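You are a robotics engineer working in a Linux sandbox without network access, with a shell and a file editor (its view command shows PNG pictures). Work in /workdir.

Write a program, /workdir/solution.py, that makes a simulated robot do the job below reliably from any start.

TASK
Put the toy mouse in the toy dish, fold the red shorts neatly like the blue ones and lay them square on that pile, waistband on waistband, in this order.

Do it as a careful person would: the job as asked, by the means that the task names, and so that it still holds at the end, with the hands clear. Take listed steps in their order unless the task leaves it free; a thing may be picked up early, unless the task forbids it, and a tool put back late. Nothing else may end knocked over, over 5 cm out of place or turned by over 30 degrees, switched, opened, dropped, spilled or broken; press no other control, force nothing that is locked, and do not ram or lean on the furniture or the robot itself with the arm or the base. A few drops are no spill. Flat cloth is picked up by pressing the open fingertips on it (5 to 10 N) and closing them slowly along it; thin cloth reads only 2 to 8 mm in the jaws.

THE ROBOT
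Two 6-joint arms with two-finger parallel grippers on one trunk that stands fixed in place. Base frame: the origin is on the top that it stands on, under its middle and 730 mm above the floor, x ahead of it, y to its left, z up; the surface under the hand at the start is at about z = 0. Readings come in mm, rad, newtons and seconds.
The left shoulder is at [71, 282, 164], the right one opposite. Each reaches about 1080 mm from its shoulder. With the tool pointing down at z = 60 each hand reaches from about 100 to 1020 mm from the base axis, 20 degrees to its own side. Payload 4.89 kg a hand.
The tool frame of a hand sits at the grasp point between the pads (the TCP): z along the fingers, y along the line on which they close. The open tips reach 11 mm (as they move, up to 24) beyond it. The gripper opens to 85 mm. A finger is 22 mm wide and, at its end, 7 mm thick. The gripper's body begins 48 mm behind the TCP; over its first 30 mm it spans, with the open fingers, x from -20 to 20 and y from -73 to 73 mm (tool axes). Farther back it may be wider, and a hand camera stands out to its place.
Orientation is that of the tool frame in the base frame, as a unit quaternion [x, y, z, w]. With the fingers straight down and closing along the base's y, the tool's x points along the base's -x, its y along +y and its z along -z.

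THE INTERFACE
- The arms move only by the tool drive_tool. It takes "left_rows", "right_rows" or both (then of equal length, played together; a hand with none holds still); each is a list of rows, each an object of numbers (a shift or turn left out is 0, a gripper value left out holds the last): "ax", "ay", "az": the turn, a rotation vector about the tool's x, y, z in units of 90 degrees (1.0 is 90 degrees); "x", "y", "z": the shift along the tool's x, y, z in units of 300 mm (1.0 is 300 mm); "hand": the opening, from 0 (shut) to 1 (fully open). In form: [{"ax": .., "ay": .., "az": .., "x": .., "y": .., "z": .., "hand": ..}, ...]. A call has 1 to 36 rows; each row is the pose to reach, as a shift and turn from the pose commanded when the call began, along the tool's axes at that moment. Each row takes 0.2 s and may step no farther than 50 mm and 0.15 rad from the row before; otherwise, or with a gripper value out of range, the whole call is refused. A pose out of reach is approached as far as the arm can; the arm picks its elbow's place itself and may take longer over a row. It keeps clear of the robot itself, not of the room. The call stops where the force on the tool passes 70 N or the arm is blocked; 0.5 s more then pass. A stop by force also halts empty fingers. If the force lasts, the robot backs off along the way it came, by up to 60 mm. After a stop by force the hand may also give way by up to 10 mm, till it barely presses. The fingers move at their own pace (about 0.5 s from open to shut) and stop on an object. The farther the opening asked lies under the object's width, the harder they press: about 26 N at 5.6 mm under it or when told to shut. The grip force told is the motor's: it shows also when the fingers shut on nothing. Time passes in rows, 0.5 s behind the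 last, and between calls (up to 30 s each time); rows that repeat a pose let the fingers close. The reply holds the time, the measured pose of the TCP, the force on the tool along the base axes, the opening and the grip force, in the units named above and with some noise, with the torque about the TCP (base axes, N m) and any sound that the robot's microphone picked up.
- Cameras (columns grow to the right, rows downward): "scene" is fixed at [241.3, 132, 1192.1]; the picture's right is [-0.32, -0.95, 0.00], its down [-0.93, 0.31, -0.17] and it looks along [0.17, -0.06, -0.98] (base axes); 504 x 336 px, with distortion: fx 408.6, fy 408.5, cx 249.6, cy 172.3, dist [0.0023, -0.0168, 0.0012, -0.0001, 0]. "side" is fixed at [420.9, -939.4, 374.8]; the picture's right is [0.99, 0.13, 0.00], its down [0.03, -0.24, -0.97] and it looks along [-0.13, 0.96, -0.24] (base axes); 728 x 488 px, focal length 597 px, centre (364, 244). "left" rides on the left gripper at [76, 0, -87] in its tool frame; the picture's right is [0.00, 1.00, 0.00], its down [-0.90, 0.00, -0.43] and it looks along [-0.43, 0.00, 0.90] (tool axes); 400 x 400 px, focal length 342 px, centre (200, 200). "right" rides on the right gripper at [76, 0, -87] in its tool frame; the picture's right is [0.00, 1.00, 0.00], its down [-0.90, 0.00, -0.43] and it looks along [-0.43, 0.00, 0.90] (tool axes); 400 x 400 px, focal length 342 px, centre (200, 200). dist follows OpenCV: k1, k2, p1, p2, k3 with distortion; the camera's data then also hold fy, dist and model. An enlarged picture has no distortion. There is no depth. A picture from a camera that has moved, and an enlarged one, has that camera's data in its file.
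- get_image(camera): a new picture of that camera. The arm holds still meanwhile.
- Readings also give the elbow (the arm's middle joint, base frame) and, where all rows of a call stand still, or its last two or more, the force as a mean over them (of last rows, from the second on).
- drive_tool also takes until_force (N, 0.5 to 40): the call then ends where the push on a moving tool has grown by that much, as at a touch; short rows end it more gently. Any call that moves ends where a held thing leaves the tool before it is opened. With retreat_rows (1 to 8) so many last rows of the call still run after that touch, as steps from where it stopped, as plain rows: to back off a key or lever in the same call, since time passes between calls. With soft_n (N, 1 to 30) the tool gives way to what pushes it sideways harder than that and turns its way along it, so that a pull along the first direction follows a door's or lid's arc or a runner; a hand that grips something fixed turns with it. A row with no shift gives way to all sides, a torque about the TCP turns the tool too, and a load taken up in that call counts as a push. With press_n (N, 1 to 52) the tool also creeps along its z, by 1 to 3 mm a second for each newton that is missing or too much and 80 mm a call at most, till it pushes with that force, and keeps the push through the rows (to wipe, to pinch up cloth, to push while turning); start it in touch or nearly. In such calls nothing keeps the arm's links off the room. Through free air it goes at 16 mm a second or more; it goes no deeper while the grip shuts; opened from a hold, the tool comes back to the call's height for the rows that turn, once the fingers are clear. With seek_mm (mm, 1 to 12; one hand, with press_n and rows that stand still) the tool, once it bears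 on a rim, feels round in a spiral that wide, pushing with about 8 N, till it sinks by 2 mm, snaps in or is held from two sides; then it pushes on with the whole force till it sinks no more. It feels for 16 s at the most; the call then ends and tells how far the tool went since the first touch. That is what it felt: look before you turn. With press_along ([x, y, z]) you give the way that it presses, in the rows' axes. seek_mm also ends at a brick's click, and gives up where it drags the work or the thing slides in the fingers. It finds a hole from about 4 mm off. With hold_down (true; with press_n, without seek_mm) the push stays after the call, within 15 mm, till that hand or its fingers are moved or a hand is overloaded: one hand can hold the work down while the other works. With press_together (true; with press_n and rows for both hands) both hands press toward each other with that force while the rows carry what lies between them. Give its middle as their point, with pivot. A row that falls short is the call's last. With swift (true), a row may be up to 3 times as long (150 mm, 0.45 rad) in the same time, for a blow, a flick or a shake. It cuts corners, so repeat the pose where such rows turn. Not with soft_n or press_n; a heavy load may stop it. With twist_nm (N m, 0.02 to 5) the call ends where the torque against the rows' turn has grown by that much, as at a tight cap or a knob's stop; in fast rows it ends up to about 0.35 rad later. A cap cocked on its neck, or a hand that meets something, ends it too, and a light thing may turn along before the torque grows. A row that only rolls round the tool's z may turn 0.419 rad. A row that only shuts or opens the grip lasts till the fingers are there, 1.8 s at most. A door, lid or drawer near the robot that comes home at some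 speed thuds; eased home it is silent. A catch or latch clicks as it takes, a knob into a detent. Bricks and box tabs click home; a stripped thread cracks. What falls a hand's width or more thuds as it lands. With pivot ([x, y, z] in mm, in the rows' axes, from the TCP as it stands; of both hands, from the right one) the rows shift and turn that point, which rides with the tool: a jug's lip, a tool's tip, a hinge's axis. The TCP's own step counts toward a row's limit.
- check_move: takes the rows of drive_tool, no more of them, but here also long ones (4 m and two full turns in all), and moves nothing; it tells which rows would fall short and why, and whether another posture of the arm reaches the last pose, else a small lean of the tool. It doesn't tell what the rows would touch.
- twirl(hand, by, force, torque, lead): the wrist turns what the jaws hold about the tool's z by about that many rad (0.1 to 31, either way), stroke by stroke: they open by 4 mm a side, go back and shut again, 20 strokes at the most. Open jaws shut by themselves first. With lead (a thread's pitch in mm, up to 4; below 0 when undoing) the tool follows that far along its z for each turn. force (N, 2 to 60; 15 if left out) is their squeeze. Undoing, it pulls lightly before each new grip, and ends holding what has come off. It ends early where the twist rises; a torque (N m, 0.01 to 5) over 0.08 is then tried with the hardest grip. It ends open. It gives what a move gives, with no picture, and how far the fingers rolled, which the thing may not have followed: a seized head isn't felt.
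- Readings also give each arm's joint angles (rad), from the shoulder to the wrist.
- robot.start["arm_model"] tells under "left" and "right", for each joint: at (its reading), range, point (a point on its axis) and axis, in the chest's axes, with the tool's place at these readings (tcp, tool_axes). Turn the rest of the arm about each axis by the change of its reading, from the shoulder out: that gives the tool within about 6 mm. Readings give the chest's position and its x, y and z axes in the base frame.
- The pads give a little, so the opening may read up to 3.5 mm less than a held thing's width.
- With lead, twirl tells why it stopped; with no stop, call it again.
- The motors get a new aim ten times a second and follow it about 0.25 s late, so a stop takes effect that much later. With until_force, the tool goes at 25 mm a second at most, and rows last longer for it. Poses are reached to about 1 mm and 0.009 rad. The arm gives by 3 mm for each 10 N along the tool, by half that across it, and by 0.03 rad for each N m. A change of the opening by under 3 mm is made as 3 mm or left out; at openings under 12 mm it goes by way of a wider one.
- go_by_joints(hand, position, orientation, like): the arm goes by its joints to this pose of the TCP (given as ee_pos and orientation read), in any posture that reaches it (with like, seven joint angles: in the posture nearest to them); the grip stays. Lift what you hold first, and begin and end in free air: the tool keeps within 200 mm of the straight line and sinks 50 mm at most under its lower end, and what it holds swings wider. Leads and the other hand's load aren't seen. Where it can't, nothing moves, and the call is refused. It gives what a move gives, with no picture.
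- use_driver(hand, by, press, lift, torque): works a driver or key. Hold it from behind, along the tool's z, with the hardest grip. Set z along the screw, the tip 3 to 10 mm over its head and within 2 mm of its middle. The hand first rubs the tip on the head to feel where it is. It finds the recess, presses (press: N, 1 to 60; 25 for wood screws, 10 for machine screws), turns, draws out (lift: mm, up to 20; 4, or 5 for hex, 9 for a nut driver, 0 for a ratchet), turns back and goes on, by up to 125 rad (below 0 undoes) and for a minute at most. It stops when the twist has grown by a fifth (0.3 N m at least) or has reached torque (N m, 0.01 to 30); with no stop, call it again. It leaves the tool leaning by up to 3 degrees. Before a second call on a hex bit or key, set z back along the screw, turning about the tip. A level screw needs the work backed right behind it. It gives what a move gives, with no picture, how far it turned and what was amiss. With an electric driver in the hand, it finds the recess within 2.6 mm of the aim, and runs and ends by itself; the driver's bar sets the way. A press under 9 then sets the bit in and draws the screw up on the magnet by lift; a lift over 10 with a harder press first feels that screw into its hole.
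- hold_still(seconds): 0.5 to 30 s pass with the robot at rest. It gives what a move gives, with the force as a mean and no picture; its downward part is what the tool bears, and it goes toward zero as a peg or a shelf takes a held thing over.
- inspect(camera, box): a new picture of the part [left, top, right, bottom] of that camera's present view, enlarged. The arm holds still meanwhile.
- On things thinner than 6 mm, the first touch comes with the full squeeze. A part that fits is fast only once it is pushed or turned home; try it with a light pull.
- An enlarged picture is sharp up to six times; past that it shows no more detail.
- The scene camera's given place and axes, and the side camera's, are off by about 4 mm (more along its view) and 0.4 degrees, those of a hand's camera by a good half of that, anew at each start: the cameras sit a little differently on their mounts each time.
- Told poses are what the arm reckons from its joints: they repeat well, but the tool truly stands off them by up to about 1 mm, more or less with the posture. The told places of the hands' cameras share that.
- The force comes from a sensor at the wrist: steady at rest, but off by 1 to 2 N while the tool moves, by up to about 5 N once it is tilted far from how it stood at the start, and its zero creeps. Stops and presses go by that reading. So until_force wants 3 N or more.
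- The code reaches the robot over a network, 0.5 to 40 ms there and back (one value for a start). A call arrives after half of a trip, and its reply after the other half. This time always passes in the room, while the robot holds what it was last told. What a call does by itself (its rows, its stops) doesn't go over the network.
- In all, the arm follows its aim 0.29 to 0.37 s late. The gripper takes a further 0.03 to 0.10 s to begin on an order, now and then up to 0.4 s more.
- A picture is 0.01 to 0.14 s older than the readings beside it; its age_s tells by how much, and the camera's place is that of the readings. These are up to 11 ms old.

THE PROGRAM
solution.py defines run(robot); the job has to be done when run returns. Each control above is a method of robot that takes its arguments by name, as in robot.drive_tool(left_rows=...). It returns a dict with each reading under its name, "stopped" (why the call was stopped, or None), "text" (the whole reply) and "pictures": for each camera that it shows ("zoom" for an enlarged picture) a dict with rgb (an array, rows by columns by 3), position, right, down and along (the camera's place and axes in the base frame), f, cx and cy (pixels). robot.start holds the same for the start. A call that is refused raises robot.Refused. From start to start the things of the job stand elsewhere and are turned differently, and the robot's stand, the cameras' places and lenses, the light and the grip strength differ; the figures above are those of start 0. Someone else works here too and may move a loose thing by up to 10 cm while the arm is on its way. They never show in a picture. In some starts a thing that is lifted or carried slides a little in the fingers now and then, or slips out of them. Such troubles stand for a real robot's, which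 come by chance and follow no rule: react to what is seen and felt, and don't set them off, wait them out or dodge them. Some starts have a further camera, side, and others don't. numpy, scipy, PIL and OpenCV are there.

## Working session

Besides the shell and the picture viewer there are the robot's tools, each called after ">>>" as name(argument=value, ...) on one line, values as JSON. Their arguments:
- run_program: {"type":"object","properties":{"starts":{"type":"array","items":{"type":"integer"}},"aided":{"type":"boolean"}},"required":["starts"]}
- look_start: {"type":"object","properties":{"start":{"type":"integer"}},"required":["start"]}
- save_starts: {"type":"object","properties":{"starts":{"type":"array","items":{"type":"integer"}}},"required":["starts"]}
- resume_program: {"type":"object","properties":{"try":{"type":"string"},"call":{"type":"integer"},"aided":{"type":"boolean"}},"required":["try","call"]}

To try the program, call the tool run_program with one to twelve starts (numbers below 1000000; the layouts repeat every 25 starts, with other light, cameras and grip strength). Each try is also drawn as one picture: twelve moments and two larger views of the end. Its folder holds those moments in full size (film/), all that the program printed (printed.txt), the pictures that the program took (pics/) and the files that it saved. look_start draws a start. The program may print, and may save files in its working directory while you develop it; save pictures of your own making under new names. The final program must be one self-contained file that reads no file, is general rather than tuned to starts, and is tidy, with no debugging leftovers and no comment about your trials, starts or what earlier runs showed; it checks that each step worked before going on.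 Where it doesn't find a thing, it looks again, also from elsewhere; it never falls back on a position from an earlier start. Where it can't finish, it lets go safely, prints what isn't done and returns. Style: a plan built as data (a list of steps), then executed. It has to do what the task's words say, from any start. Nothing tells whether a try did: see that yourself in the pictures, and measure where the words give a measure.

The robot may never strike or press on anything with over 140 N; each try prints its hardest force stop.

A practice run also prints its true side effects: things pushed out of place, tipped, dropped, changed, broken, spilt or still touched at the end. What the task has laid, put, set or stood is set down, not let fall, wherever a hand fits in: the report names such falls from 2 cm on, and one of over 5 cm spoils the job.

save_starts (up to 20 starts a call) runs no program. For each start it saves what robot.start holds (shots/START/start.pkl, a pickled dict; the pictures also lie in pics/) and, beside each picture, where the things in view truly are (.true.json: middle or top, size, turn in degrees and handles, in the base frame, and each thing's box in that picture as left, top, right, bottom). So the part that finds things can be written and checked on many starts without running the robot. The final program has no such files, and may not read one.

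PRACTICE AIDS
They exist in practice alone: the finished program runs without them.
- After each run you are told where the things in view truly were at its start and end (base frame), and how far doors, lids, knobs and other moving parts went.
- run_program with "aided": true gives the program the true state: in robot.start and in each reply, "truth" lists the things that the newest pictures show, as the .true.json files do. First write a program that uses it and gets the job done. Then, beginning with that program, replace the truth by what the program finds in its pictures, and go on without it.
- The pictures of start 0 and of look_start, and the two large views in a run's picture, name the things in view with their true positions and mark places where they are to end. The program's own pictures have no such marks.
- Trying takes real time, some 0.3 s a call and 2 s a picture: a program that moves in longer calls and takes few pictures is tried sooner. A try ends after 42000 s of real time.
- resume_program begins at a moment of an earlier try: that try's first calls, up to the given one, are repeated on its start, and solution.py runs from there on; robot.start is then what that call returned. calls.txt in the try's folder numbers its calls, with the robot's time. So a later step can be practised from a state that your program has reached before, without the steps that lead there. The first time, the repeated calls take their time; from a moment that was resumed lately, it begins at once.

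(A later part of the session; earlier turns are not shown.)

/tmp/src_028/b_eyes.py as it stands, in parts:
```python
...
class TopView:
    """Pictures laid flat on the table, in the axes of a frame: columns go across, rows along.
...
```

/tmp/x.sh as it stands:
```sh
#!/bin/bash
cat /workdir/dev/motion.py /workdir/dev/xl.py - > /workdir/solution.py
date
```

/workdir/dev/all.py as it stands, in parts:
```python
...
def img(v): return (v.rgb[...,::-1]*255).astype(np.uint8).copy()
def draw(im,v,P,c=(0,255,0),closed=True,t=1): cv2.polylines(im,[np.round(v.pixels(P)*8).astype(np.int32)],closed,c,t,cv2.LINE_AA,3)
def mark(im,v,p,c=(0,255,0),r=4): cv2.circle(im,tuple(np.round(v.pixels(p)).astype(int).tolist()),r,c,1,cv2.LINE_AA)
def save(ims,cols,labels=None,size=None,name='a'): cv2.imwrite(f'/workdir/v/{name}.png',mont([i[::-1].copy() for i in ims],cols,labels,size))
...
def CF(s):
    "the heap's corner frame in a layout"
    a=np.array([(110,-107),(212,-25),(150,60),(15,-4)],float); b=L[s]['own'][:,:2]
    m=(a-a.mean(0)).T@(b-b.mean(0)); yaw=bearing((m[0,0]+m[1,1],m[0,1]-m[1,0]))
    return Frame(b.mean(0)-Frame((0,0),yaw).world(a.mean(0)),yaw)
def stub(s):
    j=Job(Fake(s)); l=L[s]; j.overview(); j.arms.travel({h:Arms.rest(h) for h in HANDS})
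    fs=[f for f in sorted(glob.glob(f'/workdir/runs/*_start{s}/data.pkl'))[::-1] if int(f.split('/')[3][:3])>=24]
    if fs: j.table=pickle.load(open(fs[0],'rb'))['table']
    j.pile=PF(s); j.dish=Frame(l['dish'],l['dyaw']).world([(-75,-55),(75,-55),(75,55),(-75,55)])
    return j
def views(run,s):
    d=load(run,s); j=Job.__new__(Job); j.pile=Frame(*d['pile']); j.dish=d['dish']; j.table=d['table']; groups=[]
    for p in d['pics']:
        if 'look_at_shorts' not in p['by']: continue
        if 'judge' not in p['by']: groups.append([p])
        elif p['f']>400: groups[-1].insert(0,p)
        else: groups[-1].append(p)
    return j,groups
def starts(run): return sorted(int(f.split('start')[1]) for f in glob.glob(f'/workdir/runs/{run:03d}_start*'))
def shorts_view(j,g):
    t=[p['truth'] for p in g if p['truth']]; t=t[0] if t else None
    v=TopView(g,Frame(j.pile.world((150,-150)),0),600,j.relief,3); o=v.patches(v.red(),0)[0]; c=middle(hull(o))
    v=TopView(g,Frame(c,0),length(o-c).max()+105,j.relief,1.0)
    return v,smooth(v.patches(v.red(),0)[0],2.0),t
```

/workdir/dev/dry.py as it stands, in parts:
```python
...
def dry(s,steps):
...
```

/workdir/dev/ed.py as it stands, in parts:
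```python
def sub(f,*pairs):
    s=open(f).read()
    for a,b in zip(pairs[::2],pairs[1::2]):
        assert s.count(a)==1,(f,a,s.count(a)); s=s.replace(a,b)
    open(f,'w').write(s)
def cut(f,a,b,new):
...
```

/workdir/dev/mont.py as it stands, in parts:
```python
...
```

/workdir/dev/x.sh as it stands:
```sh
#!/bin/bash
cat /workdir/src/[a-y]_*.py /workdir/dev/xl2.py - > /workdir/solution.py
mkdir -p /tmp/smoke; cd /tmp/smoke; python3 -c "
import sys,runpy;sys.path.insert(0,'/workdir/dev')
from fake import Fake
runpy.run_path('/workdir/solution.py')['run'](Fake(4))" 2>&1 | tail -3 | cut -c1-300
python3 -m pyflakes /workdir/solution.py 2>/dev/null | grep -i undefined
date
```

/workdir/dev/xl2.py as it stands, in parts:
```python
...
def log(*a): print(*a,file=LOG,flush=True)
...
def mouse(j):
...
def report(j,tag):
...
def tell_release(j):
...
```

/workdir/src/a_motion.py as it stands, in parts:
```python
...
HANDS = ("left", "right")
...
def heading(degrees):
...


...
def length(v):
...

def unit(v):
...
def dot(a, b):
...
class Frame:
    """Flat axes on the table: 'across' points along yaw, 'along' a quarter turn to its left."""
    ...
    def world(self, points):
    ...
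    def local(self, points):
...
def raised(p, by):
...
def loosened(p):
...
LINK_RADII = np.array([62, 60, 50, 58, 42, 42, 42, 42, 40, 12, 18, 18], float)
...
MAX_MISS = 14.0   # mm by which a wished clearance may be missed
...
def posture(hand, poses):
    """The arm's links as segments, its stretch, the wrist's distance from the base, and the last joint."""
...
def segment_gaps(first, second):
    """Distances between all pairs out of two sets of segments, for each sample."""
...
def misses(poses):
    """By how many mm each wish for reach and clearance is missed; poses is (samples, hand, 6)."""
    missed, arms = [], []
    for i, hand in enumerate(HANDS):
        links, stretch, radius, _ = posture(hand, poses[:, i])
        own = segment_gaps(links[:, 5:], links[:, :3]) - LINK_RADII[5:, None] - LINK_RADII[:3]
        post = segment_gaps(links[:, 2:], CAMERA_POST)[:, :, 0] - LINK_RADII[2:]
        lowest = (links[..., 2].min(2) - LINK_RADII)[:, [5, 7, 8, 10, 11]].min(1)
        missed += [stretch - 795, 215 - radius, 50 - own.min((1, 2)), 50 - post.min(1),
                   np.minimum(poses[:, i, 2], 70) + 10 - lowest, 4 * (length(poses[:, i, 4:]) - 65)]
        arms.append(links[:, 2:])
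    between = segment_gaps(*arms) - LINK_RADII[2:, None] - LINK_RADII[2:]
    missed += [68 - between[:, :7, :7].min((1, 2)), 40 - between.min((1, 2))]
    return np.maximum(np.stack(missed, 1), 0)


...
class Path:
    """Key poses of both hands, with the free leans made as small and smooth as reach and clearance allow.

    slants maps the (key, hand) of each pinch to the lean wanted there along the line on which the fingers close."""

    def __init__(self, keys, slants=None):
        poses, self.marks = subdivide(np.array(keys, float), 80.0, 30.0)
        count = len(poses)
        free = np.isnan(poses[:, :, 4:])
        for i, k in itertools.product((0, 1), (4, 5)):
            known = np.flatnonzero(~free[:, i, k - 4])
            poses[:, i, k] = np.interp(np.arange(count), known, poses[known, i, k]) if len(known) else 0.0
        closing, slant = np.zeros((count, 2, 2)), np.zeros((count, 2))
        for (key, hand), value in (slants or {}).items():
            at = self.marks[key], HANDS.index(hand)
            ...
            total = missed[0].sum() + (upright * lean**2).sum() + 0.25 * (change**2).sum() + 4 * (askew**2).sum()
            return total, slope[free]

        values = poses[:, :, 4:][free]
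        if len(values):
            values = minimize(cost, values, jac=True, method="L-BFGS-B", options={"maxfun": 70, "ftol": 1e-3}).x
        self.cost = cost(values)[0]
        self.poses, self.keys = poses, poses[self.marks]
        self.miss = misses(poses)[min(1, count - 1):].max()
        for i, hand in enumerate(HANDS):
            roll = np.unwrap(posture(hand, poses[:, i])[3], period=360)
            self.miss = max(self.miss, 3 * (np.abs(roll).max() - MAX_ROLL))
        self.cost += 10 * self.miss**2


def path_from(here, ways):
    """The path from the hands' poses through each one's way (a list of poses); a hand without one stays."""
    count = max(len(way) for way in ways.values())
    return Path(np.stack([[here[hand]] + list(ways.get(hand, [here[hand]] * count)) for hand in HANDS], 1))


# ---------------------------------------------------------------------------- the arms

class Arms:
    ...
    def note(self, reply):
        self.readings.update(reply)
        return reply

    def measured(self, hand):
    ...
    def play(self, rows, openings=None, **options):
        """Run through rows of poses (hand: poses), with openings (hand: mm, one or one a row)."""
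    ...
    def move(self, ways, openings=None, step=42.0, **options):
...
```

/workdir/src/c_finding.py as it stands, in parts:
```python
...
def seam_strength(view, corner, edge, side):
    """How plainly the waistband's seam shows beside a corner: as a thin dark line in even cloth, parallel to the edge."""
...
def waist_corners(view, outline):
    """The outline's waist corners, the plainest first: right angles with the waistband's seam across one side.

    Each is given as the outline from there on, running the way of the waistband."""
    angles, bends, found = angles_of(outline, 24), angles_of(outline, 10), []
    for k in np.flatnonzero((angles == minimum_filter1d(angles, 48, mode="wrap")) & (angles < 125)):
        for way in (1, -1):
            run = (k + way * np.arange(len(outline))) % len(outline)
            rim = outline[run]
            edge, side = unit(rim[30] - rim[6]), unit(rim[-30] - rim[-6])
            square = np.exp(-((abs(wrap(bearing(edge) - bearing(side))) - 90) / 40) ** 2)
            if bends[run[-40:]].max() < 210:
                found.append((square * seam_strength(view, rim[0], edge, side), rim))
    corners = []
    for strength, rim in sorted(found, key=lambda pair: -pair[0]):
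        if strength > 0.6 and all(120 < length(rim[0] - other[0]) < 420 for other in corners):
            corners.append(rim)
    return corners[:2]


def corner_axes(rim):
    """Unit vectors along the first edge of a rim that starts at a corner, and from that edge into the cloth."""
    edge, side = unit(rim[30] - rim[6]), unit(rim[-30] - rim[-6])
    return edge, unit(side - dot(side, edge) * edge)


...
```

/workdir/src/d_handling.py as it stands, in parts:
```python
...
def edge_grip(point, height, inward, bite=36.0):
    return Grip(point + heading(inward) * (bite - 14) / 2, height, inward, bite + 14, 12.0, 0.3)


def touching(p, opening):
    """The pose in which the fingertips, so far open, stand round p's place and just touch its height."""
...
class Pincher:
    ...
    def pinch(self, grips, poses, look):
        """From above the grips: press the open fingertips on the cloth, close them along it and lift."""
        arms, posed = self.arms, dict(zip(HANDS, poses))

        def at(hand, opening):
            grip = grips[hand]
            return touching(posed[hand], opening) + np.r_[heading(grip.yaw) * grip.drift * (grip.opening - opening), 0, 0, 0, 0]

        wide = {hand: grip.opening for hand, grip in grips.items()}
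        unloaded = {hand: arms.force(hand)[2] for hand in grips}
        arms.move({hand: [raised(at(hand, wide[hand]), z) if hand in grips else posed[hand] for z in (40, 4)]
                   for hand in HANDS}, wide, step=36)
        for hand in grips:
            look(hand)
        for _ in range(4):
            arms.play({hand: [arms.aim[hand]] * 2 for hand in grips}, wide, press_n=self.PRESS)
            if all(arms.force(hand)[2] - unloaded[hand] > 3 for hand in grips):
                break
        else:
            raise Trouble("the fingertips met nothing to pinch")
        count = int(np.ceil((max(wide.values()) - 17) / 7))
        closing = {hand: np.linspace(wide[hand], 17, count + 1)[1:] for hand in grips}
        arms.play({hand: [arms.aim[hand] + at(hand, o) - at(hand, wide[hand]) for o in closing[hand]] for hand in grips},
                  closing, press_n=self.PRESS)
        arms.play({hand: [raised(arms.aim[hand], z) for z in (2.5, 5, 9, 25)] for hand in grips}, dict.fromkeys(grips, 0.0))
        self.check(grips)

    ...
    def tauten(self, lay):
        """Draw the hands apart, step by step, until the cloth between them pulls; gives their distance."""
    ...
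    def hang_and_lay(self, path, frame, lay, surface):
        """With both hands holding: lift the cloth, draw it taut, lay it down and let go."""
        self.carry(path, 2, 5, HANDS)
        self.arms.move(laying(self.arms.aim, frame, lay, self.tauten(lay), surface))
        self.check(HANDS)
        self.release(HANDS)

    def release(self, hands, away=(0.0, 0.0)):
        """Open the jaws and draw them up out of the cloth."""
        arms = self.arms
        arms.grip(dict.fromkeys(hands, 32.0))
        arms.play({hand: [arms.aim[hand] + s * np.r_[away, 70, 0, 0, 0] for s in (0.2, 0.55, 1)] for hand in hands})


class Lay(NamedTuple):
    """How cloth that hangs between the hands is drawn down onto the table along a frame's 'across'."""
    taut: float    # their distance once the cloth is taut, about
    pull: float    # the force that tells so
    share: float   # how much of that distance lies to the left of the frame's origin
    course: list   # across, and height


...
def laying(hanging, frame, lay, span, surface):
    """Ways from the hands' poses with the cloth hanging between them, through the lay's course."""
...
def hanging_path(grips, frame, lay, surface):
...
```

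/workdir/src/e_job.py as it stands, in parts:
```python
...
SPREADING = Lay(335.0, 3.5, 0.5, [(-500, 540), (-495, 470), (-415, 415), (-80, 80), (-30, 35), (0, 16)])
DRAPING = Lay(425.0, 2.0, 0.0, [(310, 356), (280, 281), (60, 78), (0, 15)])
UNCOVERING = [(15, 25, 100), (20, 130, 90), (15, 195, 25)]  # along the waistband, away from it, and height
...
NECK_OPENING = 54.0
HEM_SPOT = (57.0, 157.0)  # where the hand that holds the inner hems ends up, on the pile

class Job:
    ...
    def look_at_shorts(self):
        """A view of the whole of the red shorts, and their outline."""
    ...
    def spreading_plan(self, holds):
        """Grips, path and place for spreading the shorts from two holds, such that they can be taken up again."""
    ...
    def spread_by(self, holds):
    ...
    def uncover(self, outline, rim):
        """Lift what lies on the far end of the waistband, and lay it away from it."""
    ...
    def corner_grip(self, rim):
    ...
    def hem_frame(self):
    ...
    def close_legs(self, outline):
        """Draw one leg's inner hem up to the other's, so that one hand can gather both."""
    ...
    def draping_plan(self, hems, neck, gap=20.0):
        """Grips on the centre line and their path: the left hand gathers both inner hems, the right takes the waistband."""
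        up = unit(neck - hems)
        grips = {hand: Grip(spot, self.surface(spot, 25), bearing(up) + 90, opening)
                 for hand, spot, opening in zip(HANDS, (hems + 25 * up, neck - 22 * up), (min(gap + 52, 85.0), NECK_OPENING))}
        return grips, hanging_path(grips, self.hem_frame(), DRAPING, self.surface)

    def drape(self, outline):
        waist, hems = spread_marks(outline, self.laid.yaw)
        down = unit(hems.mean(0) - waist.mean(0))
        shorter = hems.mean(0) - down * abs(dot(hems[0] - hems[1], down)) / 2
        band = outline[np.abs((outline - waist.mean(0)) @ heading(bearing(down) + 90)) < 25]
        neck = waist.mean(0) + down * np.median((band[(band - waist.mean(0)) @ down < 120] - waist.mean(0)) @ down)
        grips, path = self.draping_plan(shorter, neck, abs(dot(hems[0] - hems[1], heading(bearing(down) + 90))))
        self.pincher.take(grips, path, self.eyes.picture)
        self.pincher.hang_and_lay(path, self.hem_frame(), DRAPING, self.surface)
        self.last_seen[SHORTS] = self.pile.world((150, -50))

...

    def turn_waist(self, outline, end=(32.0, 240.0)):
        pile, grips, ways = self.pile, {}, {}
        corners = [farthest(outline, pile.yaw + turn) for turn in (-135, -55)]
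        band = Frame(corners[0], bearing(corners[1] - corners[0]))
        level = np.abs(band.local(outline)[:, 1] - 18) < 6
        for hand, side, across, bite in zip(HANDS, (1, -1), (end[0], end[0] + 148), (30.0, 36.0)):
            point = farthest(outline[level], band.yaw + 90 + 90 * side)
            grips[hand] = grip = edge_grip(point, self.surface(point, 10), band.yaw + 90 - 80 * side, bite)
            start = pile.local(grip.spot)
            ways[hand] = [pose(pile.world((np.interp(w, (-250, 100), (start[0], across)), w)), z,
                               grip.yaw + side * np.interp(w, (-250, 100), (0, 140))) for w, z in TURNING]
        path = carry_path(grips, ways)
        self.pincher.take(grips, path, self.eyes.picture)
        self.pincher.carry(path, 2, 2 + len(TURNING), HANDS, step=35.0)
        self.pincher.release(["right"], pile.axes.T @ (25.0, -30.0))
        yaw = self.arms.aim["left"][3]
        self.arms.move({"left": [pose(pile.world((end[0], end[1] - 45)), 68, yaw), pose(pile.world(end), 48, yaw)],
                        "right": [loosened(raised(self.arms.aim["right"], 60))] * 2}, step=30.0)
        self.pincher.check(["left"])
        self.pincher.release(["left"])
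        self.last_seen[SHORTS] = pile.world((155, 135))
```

View /workdir/runs/031_start2/film.png

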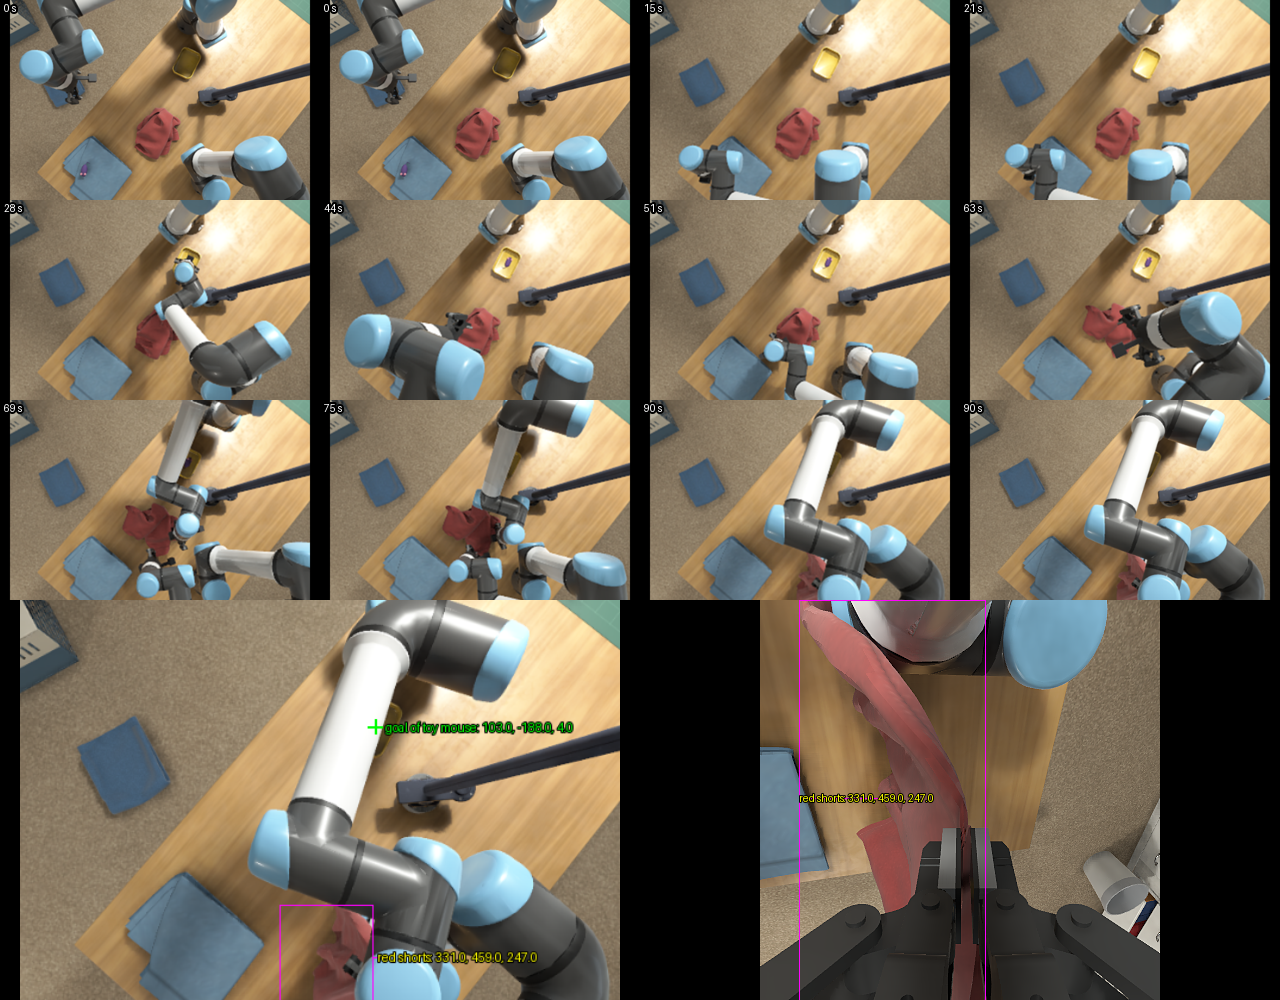

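```bash
cd /workdir && cat > /tmp/c.py <<'E'
exec(open('/workdir/dev/all.py').read())
ims=[];lab=[]
for s in starts(31):
    j,G=views(31,s)
    v,o,t=shorts_view(j,G[1]); cs=waist_corners(v,o)
    v2=TopView(G[1],Frame(CF(s).world((150,20)),CF(s).yaw),260,j.relief,520/450); im=img(v2)
    for k,r in enumerate(cs):
        draw(im,v2,r[:40],(255,255,0),False,2); e,i=corner_axes(r)
        print(s,k,CF(s).local(r[0]).round(),'%.2f'%seam_strength(v,r[0],unit(r[30]-r[6]),unit(r[-30]-r[-6])),end='; ')
    print([CF(s).local(q[:2]).round().tolist() for q in t['own_corners'][2:]])
    for q in t['own_corners']: mark(im,v2,q[:2])
    ims.append(im); lab.append(str(s))
save(ims,4,lab)
P=np.array([[[433,591,460,137,12,14],[199,336,456,137,-3,18]]],float)
print(misses(P))
a=[posture(h,P[:,i])[0] for i,h in enumerate(HANDS)]
g=(segment_gaps(*a)-LINK_RADII[:,None]-LINK_RADII)[0]; print(g.round()[:5]); print([posture(h,P[:,i])[1:] for i,h in enumerate(HANDS)])
E
python3 /tmp/c.py
```

```text
0 0 [152.  63.] 2.07; 0 1 [3. 3.] 0.96; [[150.0, 61.0], [15.0, -4.0]]
2 0 [151.  61.] 2.16; 2 1 [2. 2.] 2.01; [[152.0, 60.0], [15.0, -4.0]]
3 0 [147.  59.] 2.06; 3 1 [-2. -1.] 1.49; [[151.0, 61.0], [15.0, -4.0]]
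5 0 [150.  64.] 2.11; 5 1 [ 268. -211.] 2.07; [[151.0, 61.0], [15.0, -4.0]]
8 0 [150.  56.] 2.97; 8 1 [ 3. -3.] 1.44; [[150.0, 61.0], [15.0, -4.0]]
9 0 [149.  66.] 2.10; 9 1 [-1.  5.] 1.39; [[151.0, 60.0], [15.0, -4.0]]
12 0 [152.  61.] 2.04; 12 1 [4. 1.] 1.20; [[151.0, 60.0], [14.0, -4.0]]
20 0 [151.  59.] 2.18; 20 1 [ 4. -2.] 1.46; [[151.0, 61.0], [15.0, -4.0]]
[[0. 0. 0. 0. 0. 0. 0. 0. 0. 0. 0. 0. 0. 0.]]
[[716. 669. 564. 552. 523. 467. 465. 351. 293. 251. 332. 297.]
 [614. 589. 497. 490. 459. 436. 435. 331. 274. 232. 310. 281.]
 [595. 565. 274. 261. 201. 100.  97.  98.  84.  94.  45.  99.]
 [606. 578. 257. 245. 182.  84.  80.  90.  92. 125.  44. 113.]
 [722. 673. 385. 370. 298. 191. 153. 104. 104. 135. 126.  78.]]
[(array([559.1]), array([335.8]), array([-4.5])), (array([778.7]), array([690.9]), array([20.4]))]
```

View /workdir/v/a.png

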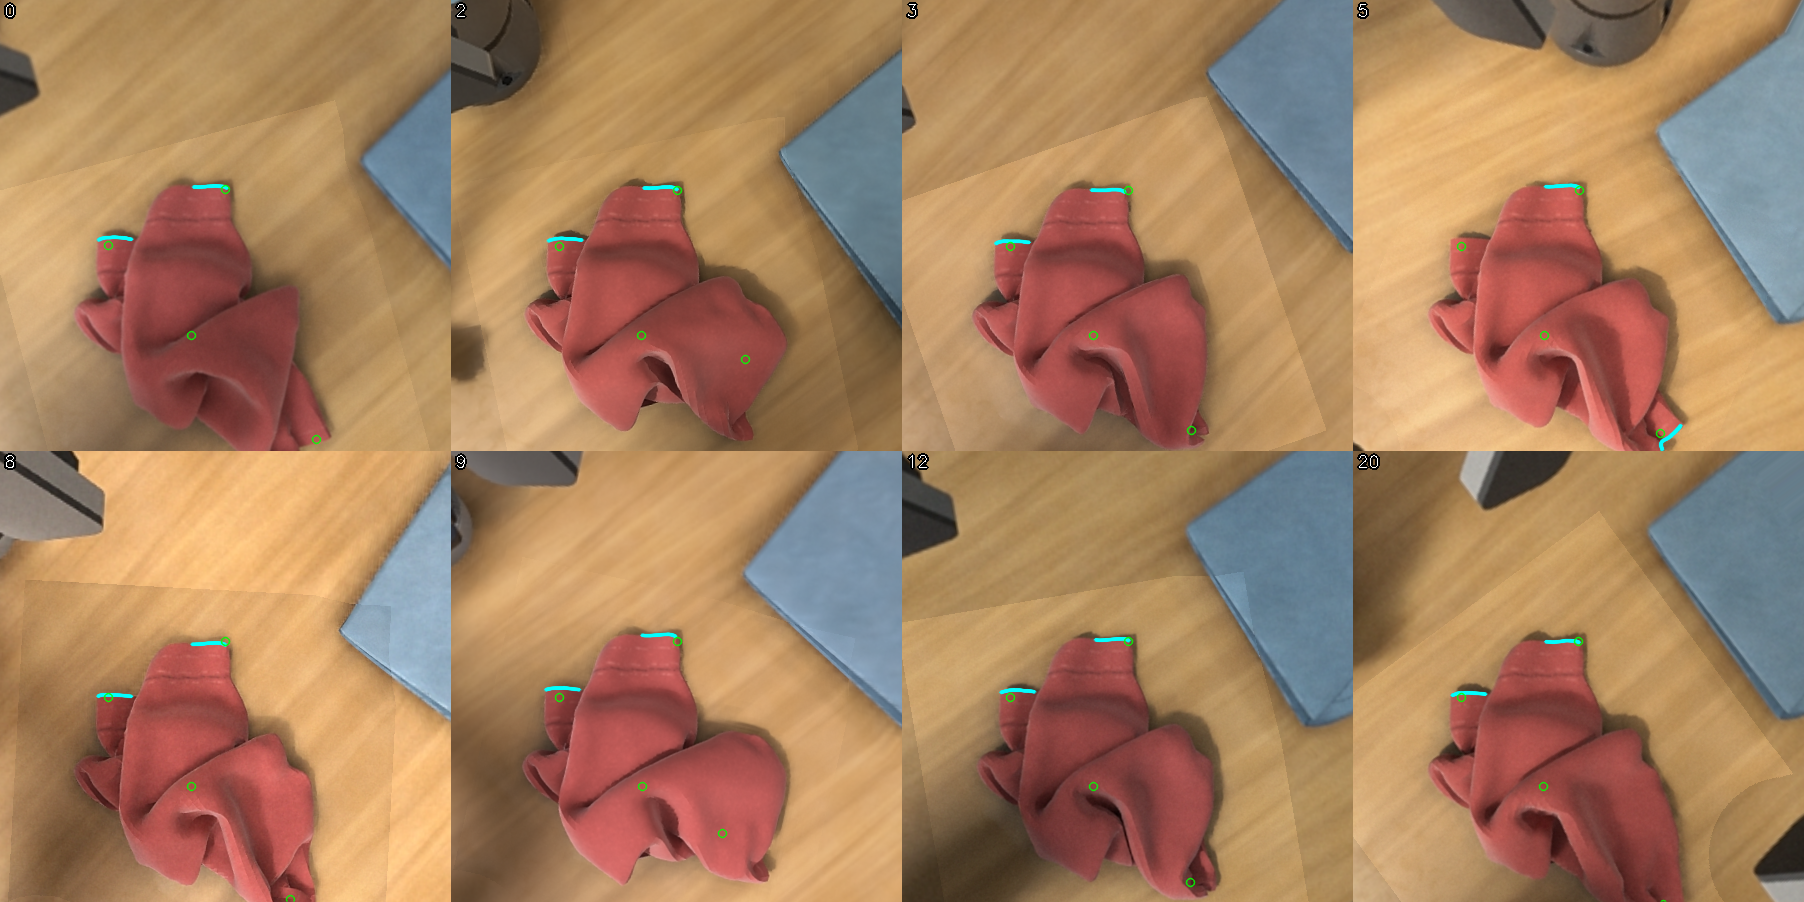

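```bash
cd /workdir && cat dev/ed.py; cat > /tmp/c.py <<'E'
exec(open('/workdir/dev/all.py').read())
j,G=views(31,2); v,o,t=shorts_view(j,G[1]); jj=stub(2); jj.pile,jj.dish,jj.table=j.pile,j.dish,j.table
grips,path,frame=jj.spreading_plan([jj.corner_grip(r) for r in waist_corners(v,o)])
print(frame.origin,frame.yaw,path.miss,jj.pile.local(frame.origin))
aim={'left':np.array([401,390,538,127,4,3.]),'right':np.array([124,183,538,127,-1,10.])}
p=path_from(aim,laying(aim,frame,SPREADING,346,jj.surface)); P=p.poses
a=[posture(h,P[:,i]) for i,h in enumerate(HANDS)]
g=(segment_gaps(a[0][0],a[1][0])-LINK_RADII[:,None]-LINK_RADII)
for k in range(len(P)): print(P[k].round().astype(int).tolist(),int(g[k].min()),np.unravel_index(g[k].argmin(),(12,12)),int(g[k,:9,:9].min()),a[1][1][k].round(),misses(P[k:k+1]).max().round())
E
python3 /tmp/c.py | sed 's/np.int64//g'; sed -n 1,60p dev/cal.py | cut -c1-220
```

```text
def sub(f,*pairs):
    s=open(f).read()
    for a,b in zip(pairs[::2],pairs[1::2]):
        assert s.count(a)==1,(f,a,s.count(a)); s=s.replace(a,b)
    open(f,'w').write(s)
def cut(f,a,b,new):
    s=open(f).read(); i=s.index(a); k=s.index(b,i) if b else len(s); open(f,'w').write(s[:i]+new+s[k:])
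[662.7 135.9] -43.35084394784113 4.314811447644615 [320.  20.]
[[401, 390, 538, 127, 4, 3], [124, 183, 538, 127, -1, 10]] 46 ((3), (11)) 69 764.0 0.0
[[401, 390, 538, 127, 6, 6], [124, 183, 538, 127, -2, 11]] 64 ((3), (11)) 85 758.0 0.0
[[406, 444, 538, 129, 8, 8], [138, 225, 538, 129, -2, 14]] 62 ((3), (11)) 71 774.0 0.0
[[410, 498, 539, 132, 11, 11], [152, 268, 539, 132, -3, 17]] 46 ((3), (10)) 67 787.0 0.0
[[414, 552, 540, 134, 14, 15], [166, 310, 540, 134, -3, 22]] 40 ((3), (10)) 78 794.0 0.0
[[418, 605, 540, 137, 16, 18], [180, 353, 540, 137, -4, 28]] 39 ((3), (10)) 78 797.0 2.0
[[422, 601, 470, 137, 14, 15], [184, 350, 470, 137, -4, 20]] 39 ((3), (10)) 78 786.0 0.0
[[451, 574, 442, 137, 10, 11], [213, 322, 442, 137, -3, 16]] 46 ((2), (10)) 79 774.0 0.0
[[480, 547, 415, 137, 8, 8], [242, 295, 415, 137, -2, 12]] 72 ((2), (10)) 91 758.0 0.0
[[520, 508, 359, 137, 5, 5], [283, 257, 359, 137, -2, 10]] 96 ((2), (11)) 117 713.0 0.0
[[561, 470, 303, 137, 4, 4], [323, 218, 303, 137, -1, 9]] 127 ((2), (11)) 153 668.0 0.0
[[601, 432, 248, 137, 4, 3], [364, 180, 248, 137, -1, 8]] 167 ((2), (11)) 182 626.0 0.0
[[642, 393, 192, 137, 3, 3], [405, 142, 192, 137, -1, 8]] 191 ((6), (7)) 191 588.0 0.0
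[[683, 355, 136, 137, 3, 2], [445, 103, 136, 137, -1, 8]] 199 ((6), (7)) 199 557.0 0.0
[[723, 317, 80, 137, 3, 2], [486, 65, 80, 137, -1, 8]] 206 ((6), (7)) 206 535.0 0.0
[[760, 282, 35, 137, 3, 2], [522, 31, 35, 137, -1, 8]] 211 ((6), (7)) 211 524.0 0.0
[[781, 262, 16, 137, 3, 2], [544, 10, 16, 137, -1, 8]] 213 ((10), (8)) 214 524.0 0.0
import sys,pickle,re,glob,collections;sys.path.insert(0,'dev')
from kin import *
out=pickle.load(open(glob.glob('runs/013*/cal.pkl')[0],'rb'))
ok=[];bd=collections.defaultdict(list);body=[];why=collections.Counter()
for h,p,Rp,s,q,Rq,t in out:
    g='left' if h=='right' else 'right'
    if 'every' in t:
        a,b=posture(h,p,Rp),posture(g,q,Rq)
        if a and b:
            G=gaps(a['caps'],b['caps']); ok.append((round(G.min()),np.unravel_index(G.argmin(),G.shape)))
        else: print('model no reach',p,q)
        continue
    m=re.fullmatch(g+r' hand would fall short: row 3 \(row 3: (.*?); short by ([\d.]+) mm and ([\d.]+) rad.*',t)
    if not m: why['other']+=1; continue
    why[m[1]]+=1
    qq=q+(s-q)/np.linalg.norm(s-q)*float(m[2])
    a,b=posture(h,p,Rp),posture(g,qq,Rq)
    if not(a and b): continue
    if 'other arm' in m[1]:
        G=gaps(a['caps'],b['caps']); bd[tuple(sorted(map(int,np.unravel_index(G.argmin(),G.shape))))].append(round(G.min()))
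    elif 'body' in m[1] or 'itself' in m[1]:
        pole=[(np.array([0,0,0.]),np.array([0,0,900.]),0)]
        G=gaps(b['caps'],pole); G2=gaps(b['caps'][5:],b['caps'][:3])
        body.append((round(G.min()),int(G.argmin()),round(G2.min()),tuple(map(int,np.unravel_index(G2.argmin(),G2.shape))),int(qq[2])))
    else: print(m[1],qq.round(),round(b['D']))
print(why)
for k in sorted(bd): print(k,sorted(bd[k]))
print('ok',[(a,int(b[0]),int(b[1])) for a,b in sorted(ok)[:25]])
print(sorted(body))
```

```bash
cd /workdir && python3 dev/cal.py | cut -c1-420 | head -40; grep -n "caps" dev/kin.py | cut -c1-400 | head
```

```text
model no reach [507.25087273  28.88076231 500.        ] [752.6772888  404.46870327 500.        ]
model no reach [616.09692067   5.34965954 500.        ] [405.68300721 -41.5467381   30.        ]
joint 6 at its end (1 is at the shoulder) [ 65. -71. 300.] 438
Counter({'the arm would meet the other arm': 145, 'joint 3 at its end (1 is at the shoulder)': 57, "the arm would meet the robot's body": 42, 'other': 40, "the arm can't take that pose from this posture": 12, 'joint 6 at its end (1 is at the shoulder)': 1})
(1, 7) [15, 33]
(1, 10) [15, 31, 33]
(1, 11) [20]
(2, 7) [3]
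(2, 10) [19, 47]
(2, 11) [24]
(3, 7) [9, 11, 16, 43]
(3, 8) [51]
(3, 10) [0, 32, 34]
(3, 11) [13, 40, 47]
(4, 9) [0]
(5, 6) [20, 24, 29, 30]
(5, 11) [33]
(6, 6) [-4, -4, -4, -4, -4, -4, -4, -4, -4, -4, -4, -4, -4, -4, -4, -4, -3, -3, -3, -3, -3, -3, -3, -3, -3, -3, -3, -3, -2, -2, -2, -1, -1, 0, 3, 4, 4, 5, 5, 6, 6, 7, 7]
(6, 7) [-5, -4, -4, -3, -2, -2, -2, 1]
(6, 10) [-4]
(6, 11) [4, 26]
(7, 10) [-29, 4]
(7, 11) [-19, -4, -1, 3]
(8, 10) [-52, -47, -47, -42, -40, -39, -38, -37, -36, -34, -33, -31, -31, -27, -20, -19, -15, -13, -10, -9, -5]
(8, 11) [-30, -29, -29, -29, -26, -26, -24, -19, -18, -15, -13, -10, -9, -9, -8, -8, -7]
(10, 10) [-36, -4]
(11, 11) [-36, -36, -35, -33, -32, -30, -24, -21, -19, -17, -12, -11, -11, -9, -5, -4]
ok [(-23, 8, 10), (-21, 10, 8), (-6, 11, 11), (-4, 11, 11), (-3, 6, 6), (2, 8, 10), (2, 11, 10), (4, 8, 10), (11, 11, 10), (13, 8, 11), (13, 11, 11), (14, 11, 8), (15, 11, 11), (17, 8, 11), (18, 4, 11), (19, 6, 5), (21, 6, 6), (22, 8, 11), (26, 6, 6), (27, 6, 6), (28, 6, 7), (29, 8, 10), (30, 8, 11), (30, 11, 11), (33, 6, 6)]
[(-8, 3, 94, (4, 1), 300), (-4, 3, 97, (4, 1), 300), (0, 10, 158, (1, 2), 100), (1, 10, 215, (1, 2), 100), (7, 3, 103, (4, 1), 300), (8, 3, 20, (5, 1), 100), (12, 11, 205, (1, 2), 100), (13, 3, 104, (4, 1), 300), (15, 3, 31, (6, 1), 100), (20, 3, 45, (3, 1), 100), (26, 3, 19, (5, 1), 100), (27, 3, 111, (4, 1), 300), (30, 3, 24, (5, 1), 100), (31, 3, 33, (6, 1), 100), (34, 3, 25, (5, 1), 100), (47, 3, 115, (4, 1), 300
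18:    caps=[(B,S+20*UP,62),(S,S+150*s,60),(S+138*s,E+138*s,50),(E+150*s,E-5*s,58),(E+7*s,W1,42),(W1-15*s,W2,42),(W2-15*n,P5,42),(P5-15*z,P5+120*z,42),(P5+120*z,p-60*z,40),(p-60*z,p+15*z,12),
20:    return dict(caps=caps,phi=phi,D=D,q2=q2)
```

```bash
cd /workdir && cat > /tmp/e.py <<'E'
import sys; sys.path.insert(0,'dev')
from ed import *
sub('src/a_motion.py',
"""        arms.append(links[:, 2:])
    between = segment_gaps(*arms) - LINK_RADII[2:, None] - LINK_RADII[2:]
    missed += [68 - between[:, :7, :7].min((1, 2)), 40 - between.min((1, 2))]
""","""        arms.append(links)
    between = segment_gaps(*arms) - LINK_RADII[:, None] - LINK_RADII
    missed += [70 - between[:, :5].min((1, 2)), 70 - between[:, :, :5].min((1, 2)),
               60 - between[:, :9, :9].min((1, 2)), 36 - between.min((1, 2))]
""")
cut('src/c_finding.py',"    corners = []\n    for strength, rim in sorted(found","def corner_axes",'''    found = [(strength, rim) for strength, rim in found if strength > 0.6]
    choices = [(min(strength, 3.0) / 10, [rim]) for strength, rim in found]
    for (first, a), (second, b) in itertools.combinations(sorted(found, key=lambda pair: -pair[0]), 2):
        line = b[0] - a[0]
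        facing = (1 + dot(corner_axes(a)[0], unit(line))) * (1 - dot(corner_axes(b)[0], unit(line))) / 4
        if 120 < length(line) < 400:
            choices.append((facing * np.sqrt(first * second), [a, b]))
    return max(choices, key=lambda choice: choice[0])[1] if choices else []


''')
sub('src/d_handling.py',
"12.0, 0.3)","12.0, 0.4)",
"""        arms.play({hand: [raised(arms.aim[hand], z) for z in (2.5, 5, 9, 25)] for hand in grips}, dict.fromkeys(grips, 0.0))
""","""        arms.play({hand: [raised(arms.aim[hand] + drifted(hand, shut), z) for shut, z in ((5, 2.5), (10, 5), (15, 9), (20, 25))]
                   for hand in grips}, dict.fromkeys(grips, 0.0))
""",
"""        def at(hand, opening):
            grip = grips[hand]
            return touching(posed[hand], opening) + np.r_[heading(grip.yaw) * grip.drift * (grip.opening - opening), 0, 0, 0, 0]
""","""        def drifted(hand, shut):
            return np.r_[heading(grips[hand].yaw) * grips[hand].drift * shut, 0, 0, 0, 0]

        def at(hand, opening):
            return touching(posed[hand], opening) + drifted(hand, grips[hand].opening - opening)
""",
"""        self.arms.move(laying(self.arms.aim, frame, lay, self.tauten(lay), surface))
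""","""        span = self.tauten(lay) if lay.pull else lay.taut
        self.arms.move(laying(self.arms.aim, frame, lay, span, surface))
""",
"    pull: float    # the force that tells so\n","    pull: float    # the force that tells so, or 0 where the distance is known\n")
sub('src/e_job.py',
"DRAPING = Lay(425.0, 2.0,","DRAPING = Lay(425.0, 0.0,",
"HEM_SPOT = (57.0, 157.0)","HEM_SPOT = (66.0, 178.0)",
"neck - 22 * up","neck - 12 * up",
"""        return grips, hanging_path(grips, self.hem_frame(), DRAPING, self.surface)
""","""        lay = DRAPING._replace(taut=length(grips["left"].spot - grips["right"].spot) + 8)
        return grips, hanging_path(grips, self.hem_frame(), lay, self.surface), lay
""",
"        grips, path = self.draping_plan(shorter","        grips, path, lay = self.draping_plan(shorter",
"hang_and_lay(path, self.hem_frame(), DRAPING,","hang_and_lay(path, self.hem_frame(), lay,",
"end=(32.0, 240.0)","end=(26.0, 260.0)",
"(end[0], end[0] + 148)","(end[0], end[0] + 145)")
sub('dev/xl2.py',"        return r\n    a.note=noted","        if 'short' in r.get('text',''): log('TEXT',r['text'][:300].replace('\\n',' '))\n        return r\n    a.note=noted")
E
python3 /tmp/e.py; cat /tmp/t.py; cat dev/dry.py | head -70; python3 /tmp/t.py 0 2 4 5 6 10 16 21 22 2>&1 | cut -c1-200
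```

```text
exec(open('/workdir/dev/dry.py').read())
H=heaps()
def steps(j,s):
    F=CF(s)
    j.uncover(F.world(H[0][0]),F.world(H[0][1][0]))
    j.spread_by([j.corner_grip(F.world(r)) for r in H[1][1]])
    o=smooth(ccw(j.laid.world(np.c_[15-FLATP[:,1],FLATP[:,0]*0.95])),2.0); j.close_legs(o); j.drape(o)
    o=smooth(ccw(j.pile.world(HALFP+(6,-285))),2.0); j.turn_waist(o)
for s in map(int,sys.argv[1:]): dry(s,steps)
# kinematic dry run of all the cloth steps with made-up outlines
exec(open('/workdir/dev/all.py').read())
import time,traceback
HALFP=np.array([(0,0),(186,0),(272,266),(299,455),(35,463),(8,269),(0,269)],float)
FLATP=np.vstack([HALFP[1:6],HALFP[5:0:-1]*(-1,1)])
def ccw(P): P=np.array(P); return P if cv2.contourArea(np.float32(P),True)>0 else P[::-1]
class Fk(Fake):
    def drive_tool(s,**k):
        r=Fake.drive_tool(s,**k)
        for h in HANDS:
            r[h+'_ft_force']=[0,0,7. if 'press_n' in k else 0.]
            if r[h+'_opening']<1: r[h+'_opening']=s.st[h+'_opening']=4.
        return r
def heaps():
    j,G=views(29,9); F=CF(9); out=[]
    for g in G:
        v,o,t=shorts_view(j,g); out.append((F.local(o),[F.local(r) for r in waist_corners(v,o)]))
    return out
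def dry(s,steps):
    j=stub(s); j.arms.robot.__class__=Fk; j.eyes.picture=lambda *a:None; out=[]
    tk=j.pincher.take
    def take(g,p,*a,**k): out.append('%s m%.0f'%(''.join(h[0] for h in g),p.miss)); return tk(g,p,*a,**k)
    j.pincher.take=take
    j.pincher.tauten=lambda lay: lay.taut
    t=time.time()
    try: steps(j,s)
    except Exception as e: out.append('FAIL '+repr(e)[:70]+str([f.name for f in traceback.extract_tb(e.__traceback__)][2:]))
    print(s,*out,'%.0fs'%(time.time()-t),flush=True)
0 l m0 lr m2 l m0 lr m1 lr m1 2s
2 l m0 lr m13 FAIL Trouble('no clear way for the arms')['spread_by', 'take', 'take', 'pinch', 'move'] 9s
4 l m0 lr m0 l m0 lr m0 lr m1 2s
5 l m0 lr m6 l m0 lr m0 lr m1 FAIL Trouble('no clear way for the arms')['turn_waist', 'take', 'take', 'travel'] 3s
6 l m0 lr m2 l m0 lr m1 lr m1 3s
10 l m0 lr m0 l m0 lr m0 lr m0 1s
16 l m0 lr m4 FAIL Trouble('no clear way for the arms')['spread_by', 'take', 'take', 'pinch', 'move'] 1s
21 l m0 lr m22 FAIL Trouble('the arms cannot make that move with the shorts')['spread_by', 'take', 'take'] 10s
22 l m0 lr m0 r m0 lr m0 lr m0 2s
```

```bash
cd /workdir && cat > /tmp/c.py <<'E'
src=open('/tmp/t.py').read().split('for s in map')[0]; exec(src)
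pf=path_from
def path_from(here,ways):
    p=pf(here,ways)
    if p.miss>MAX_MISS:
        m=misses(p.poses); k=m[1:].max(1).argmax()+1
        print('  miss %.0f'%p.miss,list(ways),'at',k,'of',len(m),'item',m[k].argmax(),'%.0f'%m[k].max(),p.poses[k].round().astype(int).tolist(),[int(np.abs(np.unwrap(posture(h,p.poses[:,i])[3],period=360)).max()) for i,h in enumerate(HANDS)])
    return p
for s in map(int,sys.argv[1:]): dry(s,steps)
E
python3 /tmp/c.py 2 16 5 | cut -c1-220 | awk 'NR<16 || !/miss/'
```

```text
  miss 28 ['left', 'right'] at 1 of 3 item 12 28 [[302, 268, 40, 101, -7, 0], [189, 190, 43, 97, 7, 9]] [14, 59]
2 l m0 lr m13 FAIL Trouble('no clear way for the arms')['spread_by', 'take', 'take', 'pinch', 'move'] 9s
  miss 22 ['left', 'right'] at 1 of 3 item 12 22 [[264, 257, 39, 108, -6, -2], [162, 165, 41, 105, -1, 6]] [30, 50]
16 l m0 lr m4 FAIL Trouble('no clear way for the arms')['spread_by', 'take', 'take', 'pinch', 'move'] 1s
  miss 31 ['left', 'right'] at 1 of 14 item 12 31 [[249, 588, 157, 4, 0, 0], [279, 156, 125, 4, 5, 5]] [159, 143]
  miss 31 ['left', 'right'] at 1 of 12 item 12 31 [[249, 588, 157, 4, 0, 0], [279, 156, 125, 4, 5, 5]] [159, 143]
  miss 57 ['left', 'right'] at 10 of 16 item 15 57 [[452, 262, 190, 14, 65, 10], [433, 265, 190, 121, -50, 15]] [159, 143]
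  miss 129 ['left'] at 13 of 14 item 14 129 [[268, 137, 110, 19, 8, 2], [279, 156, 85, 4, 5, 5]] [159, 143]
  miss 129 ['left'] at 11 of 12 item 14 129 [[268, 137, 110, 19, 8, 2], [279, 156, 85, 4, 5, 5]] [159, 143]
  miss 129 ['left'] at 15 of 16 item 14 129 [[268, 137, 110, 19, 8, 2], [279, 156, 85, 4, 5, 5]] [159, 143]
  miss 29 ['right'] at 1 of 10 item 12 29 [[249, 588, 117, 4, 0, 0], [279, 156, 125, 4, 5, 5]] [159, 143]
  miss 29 ['right'] at 1 of 10 item 12 29 [[249, 588, 117, 4, 0, 0], [279, 156, 125, 4, 5, 5]] [159, 143]
  miss 29 ['right'] at 1 of 10 item 12 29 [[249, 588, 117, 4, 0, 0], [279, 156, 125, 4, 5, 5]] [159, 143]
  miss 26 ['left'] at 1 of 10 item 12 26 [[249, 588, 157, 4, 0, 0], [279, 156, 85, 4, 5, 5]] [159, 143]
  miss 26 ['left'] at 1 of 11 item 12 26 [[249, 588, 157, 4, 0, 0], [279, 156, 85, 4, 5, 5]] [159, 143]
5 l m0 lr m6 l m0 lr m0 lr m1 FAIL Trouble('no clear way for the arms')['turn_waist', 'take', 'take', 'travel'] 3s
```

```bash
cd /workdir && cat > /tmp/e.py <<'E'
import sys; sys.path.insert(0,'dev')
from ed import *
sub('src/a_motion.py',
"70 - between[:, :5].min((1, 2)), 70 - between[:, :, :5]","66 - between[:, :5].min((1, 2)), 66 - between[:, :, :5]",
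"        self.miss = misses(poses)[min(1, count - 1):].max()\n","        missed = misses(poses)\n        self.miss = np.where(missed > missed[0] + 1, missed, 0).max() if underway else missed.max()\n",
"    def __init__(self, keys, slants=None):\n","    def __init__(self, keys, slants=None, underway=False):\n",
"""the line on which the fingers close.\"\"\"

    def __init__(self, keys""","""the line on which the fingers close.
    Underway, the first poses are the present ones, and only what gets worse than in them counts as missed.\"\"\"

    def __init__(self, keys""",
"for hand in HANDS], 1))\n\n\n# ----","for hand in HANDS], 1), underway=True)\n\n\n# ----")
sub('src/d_handling.py',
"""        arms.move({hand: [raised(at(hand, wide[hand]), z) if hand in grips else posed[hand] for z in (40, 4)]
                   for hand in HANDS}, wide, step=36)
""","""        near = {hand: raised(at(hand, wide[hand]), 4) if hand in grips else posed[hand] for hand in HANDS}
        arms.move({hand: [loosened(raised(near[hand], 36 * (hand in grips))), near[hand]] for hand in HANDS}, wide, step=36)
""",
"""        arms.play({hand: [arms.aim[hand] + s * np.r_[away, 70, 0, 0, 0] for s in (0.2, 0.55, 1)] for hand in hands})
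""","""        shift = np.r_[away, 70, 0, 0, 0]
        arms.move({hand: [arms.aim[hand] + 0.2 * shift, loosened(arms.aim[hand] + shift)] for hand in hands}, step=30.0)
""")
E
python3 /tmp/e.py; python3 /tmp/t.py $(seq 0 24) 2>&1 | cut -c1-200
```

```text
0 l m0 lr m3 l m0 lr m1 lr m1 2s
1 l m0 lr m3 l m0 lr m1 lr m1 2s
2 l m0 lr m10 l m0 lr m0 lr m0 4s
3 l m0 lr m1 l m0 lr m1 lr m2 2s
4 l m0 lr m0 l m0 lr m0 lr m1 2s
5 l m0 lr m6 l m0 lr m0 lr m1 2s
6 l m0 lr m2 l m0 lr m1 lr m1 3s
7 l m0 lr m2 l m0 lr m1 lr m1 3s
8 l m0 lr m0 l m0 lr m1 lr m0 2s
9 l m0 lr m0 l m0 lr m0 lr m1 3s
10 l m0 lr m0 l m0 lr m0 lr m0 2s
11 l m0 lr m2 l m0 lr m1 lr m1 2s
12 l m0 lr m2 l m0 lr m1 lr m1 3s
13 l m0 lr m2 l m0 lr m1 lr m1 2s
14 l m0 lr m2 l m0 lr m0 lr m6 3s
15 l m0 lr m2 l m0 lr m0 lr m3 3s
16 l m0 lr m4 l m0 lr m0 lr m1 1s
17 l m0 lr m2 l m0 lr m1 lr m2 4s
18 l m0 lr m0 l m0 lr m0 lr m1 2s
19 l m0 lr m0 l m0 lr m1 lr m1 2s
20 l m0 lr m7 l m0 lr m0 lr m4 2s
21 l m0 lr m22 FAIL Trouble('the arms cannot make that move with the shorts')['spread_by', 'take', 'take'] 10s
22 l m0 lr m0 l m0 lr m0 lr m0 2s
23 l m0 lr m0 l m0 lr m1 lr m1 3s
24 l m0 lr m0 l m0 lr m0 lr m1 2s
```

```bash
cd /workdir && cat > dev/b1.py <<'E'
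def body(j,a):
    mouse(j); tell_release(j)
    view,outline=j.look_at_shorts(); j.uncover(outline,waist_corners(view,outline)[0])
    view,outline=j.look_at_shorts(); j.spread_by([j.corner_grip(r) for r in waist_corners(view,outline)])
    view,outline=j.look_at_shorts(); j.close_legs(outline)
    view,outline=j.look_at_shorts(); j.drape(outline)
    view,outline=j.look_at_shorts(); report(j,'drape'); j.turn_waist(outline)
    view,outline=j.look_at_shorts(); report(j,'end')
E
dev/x.sh < dev/b1.py
```

```text
FAILED Trouble('the toy dish was not found') ['mouse', 'survey', 'find_dish', 'seek']
real 1 s
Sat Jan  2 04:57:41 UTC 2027
```

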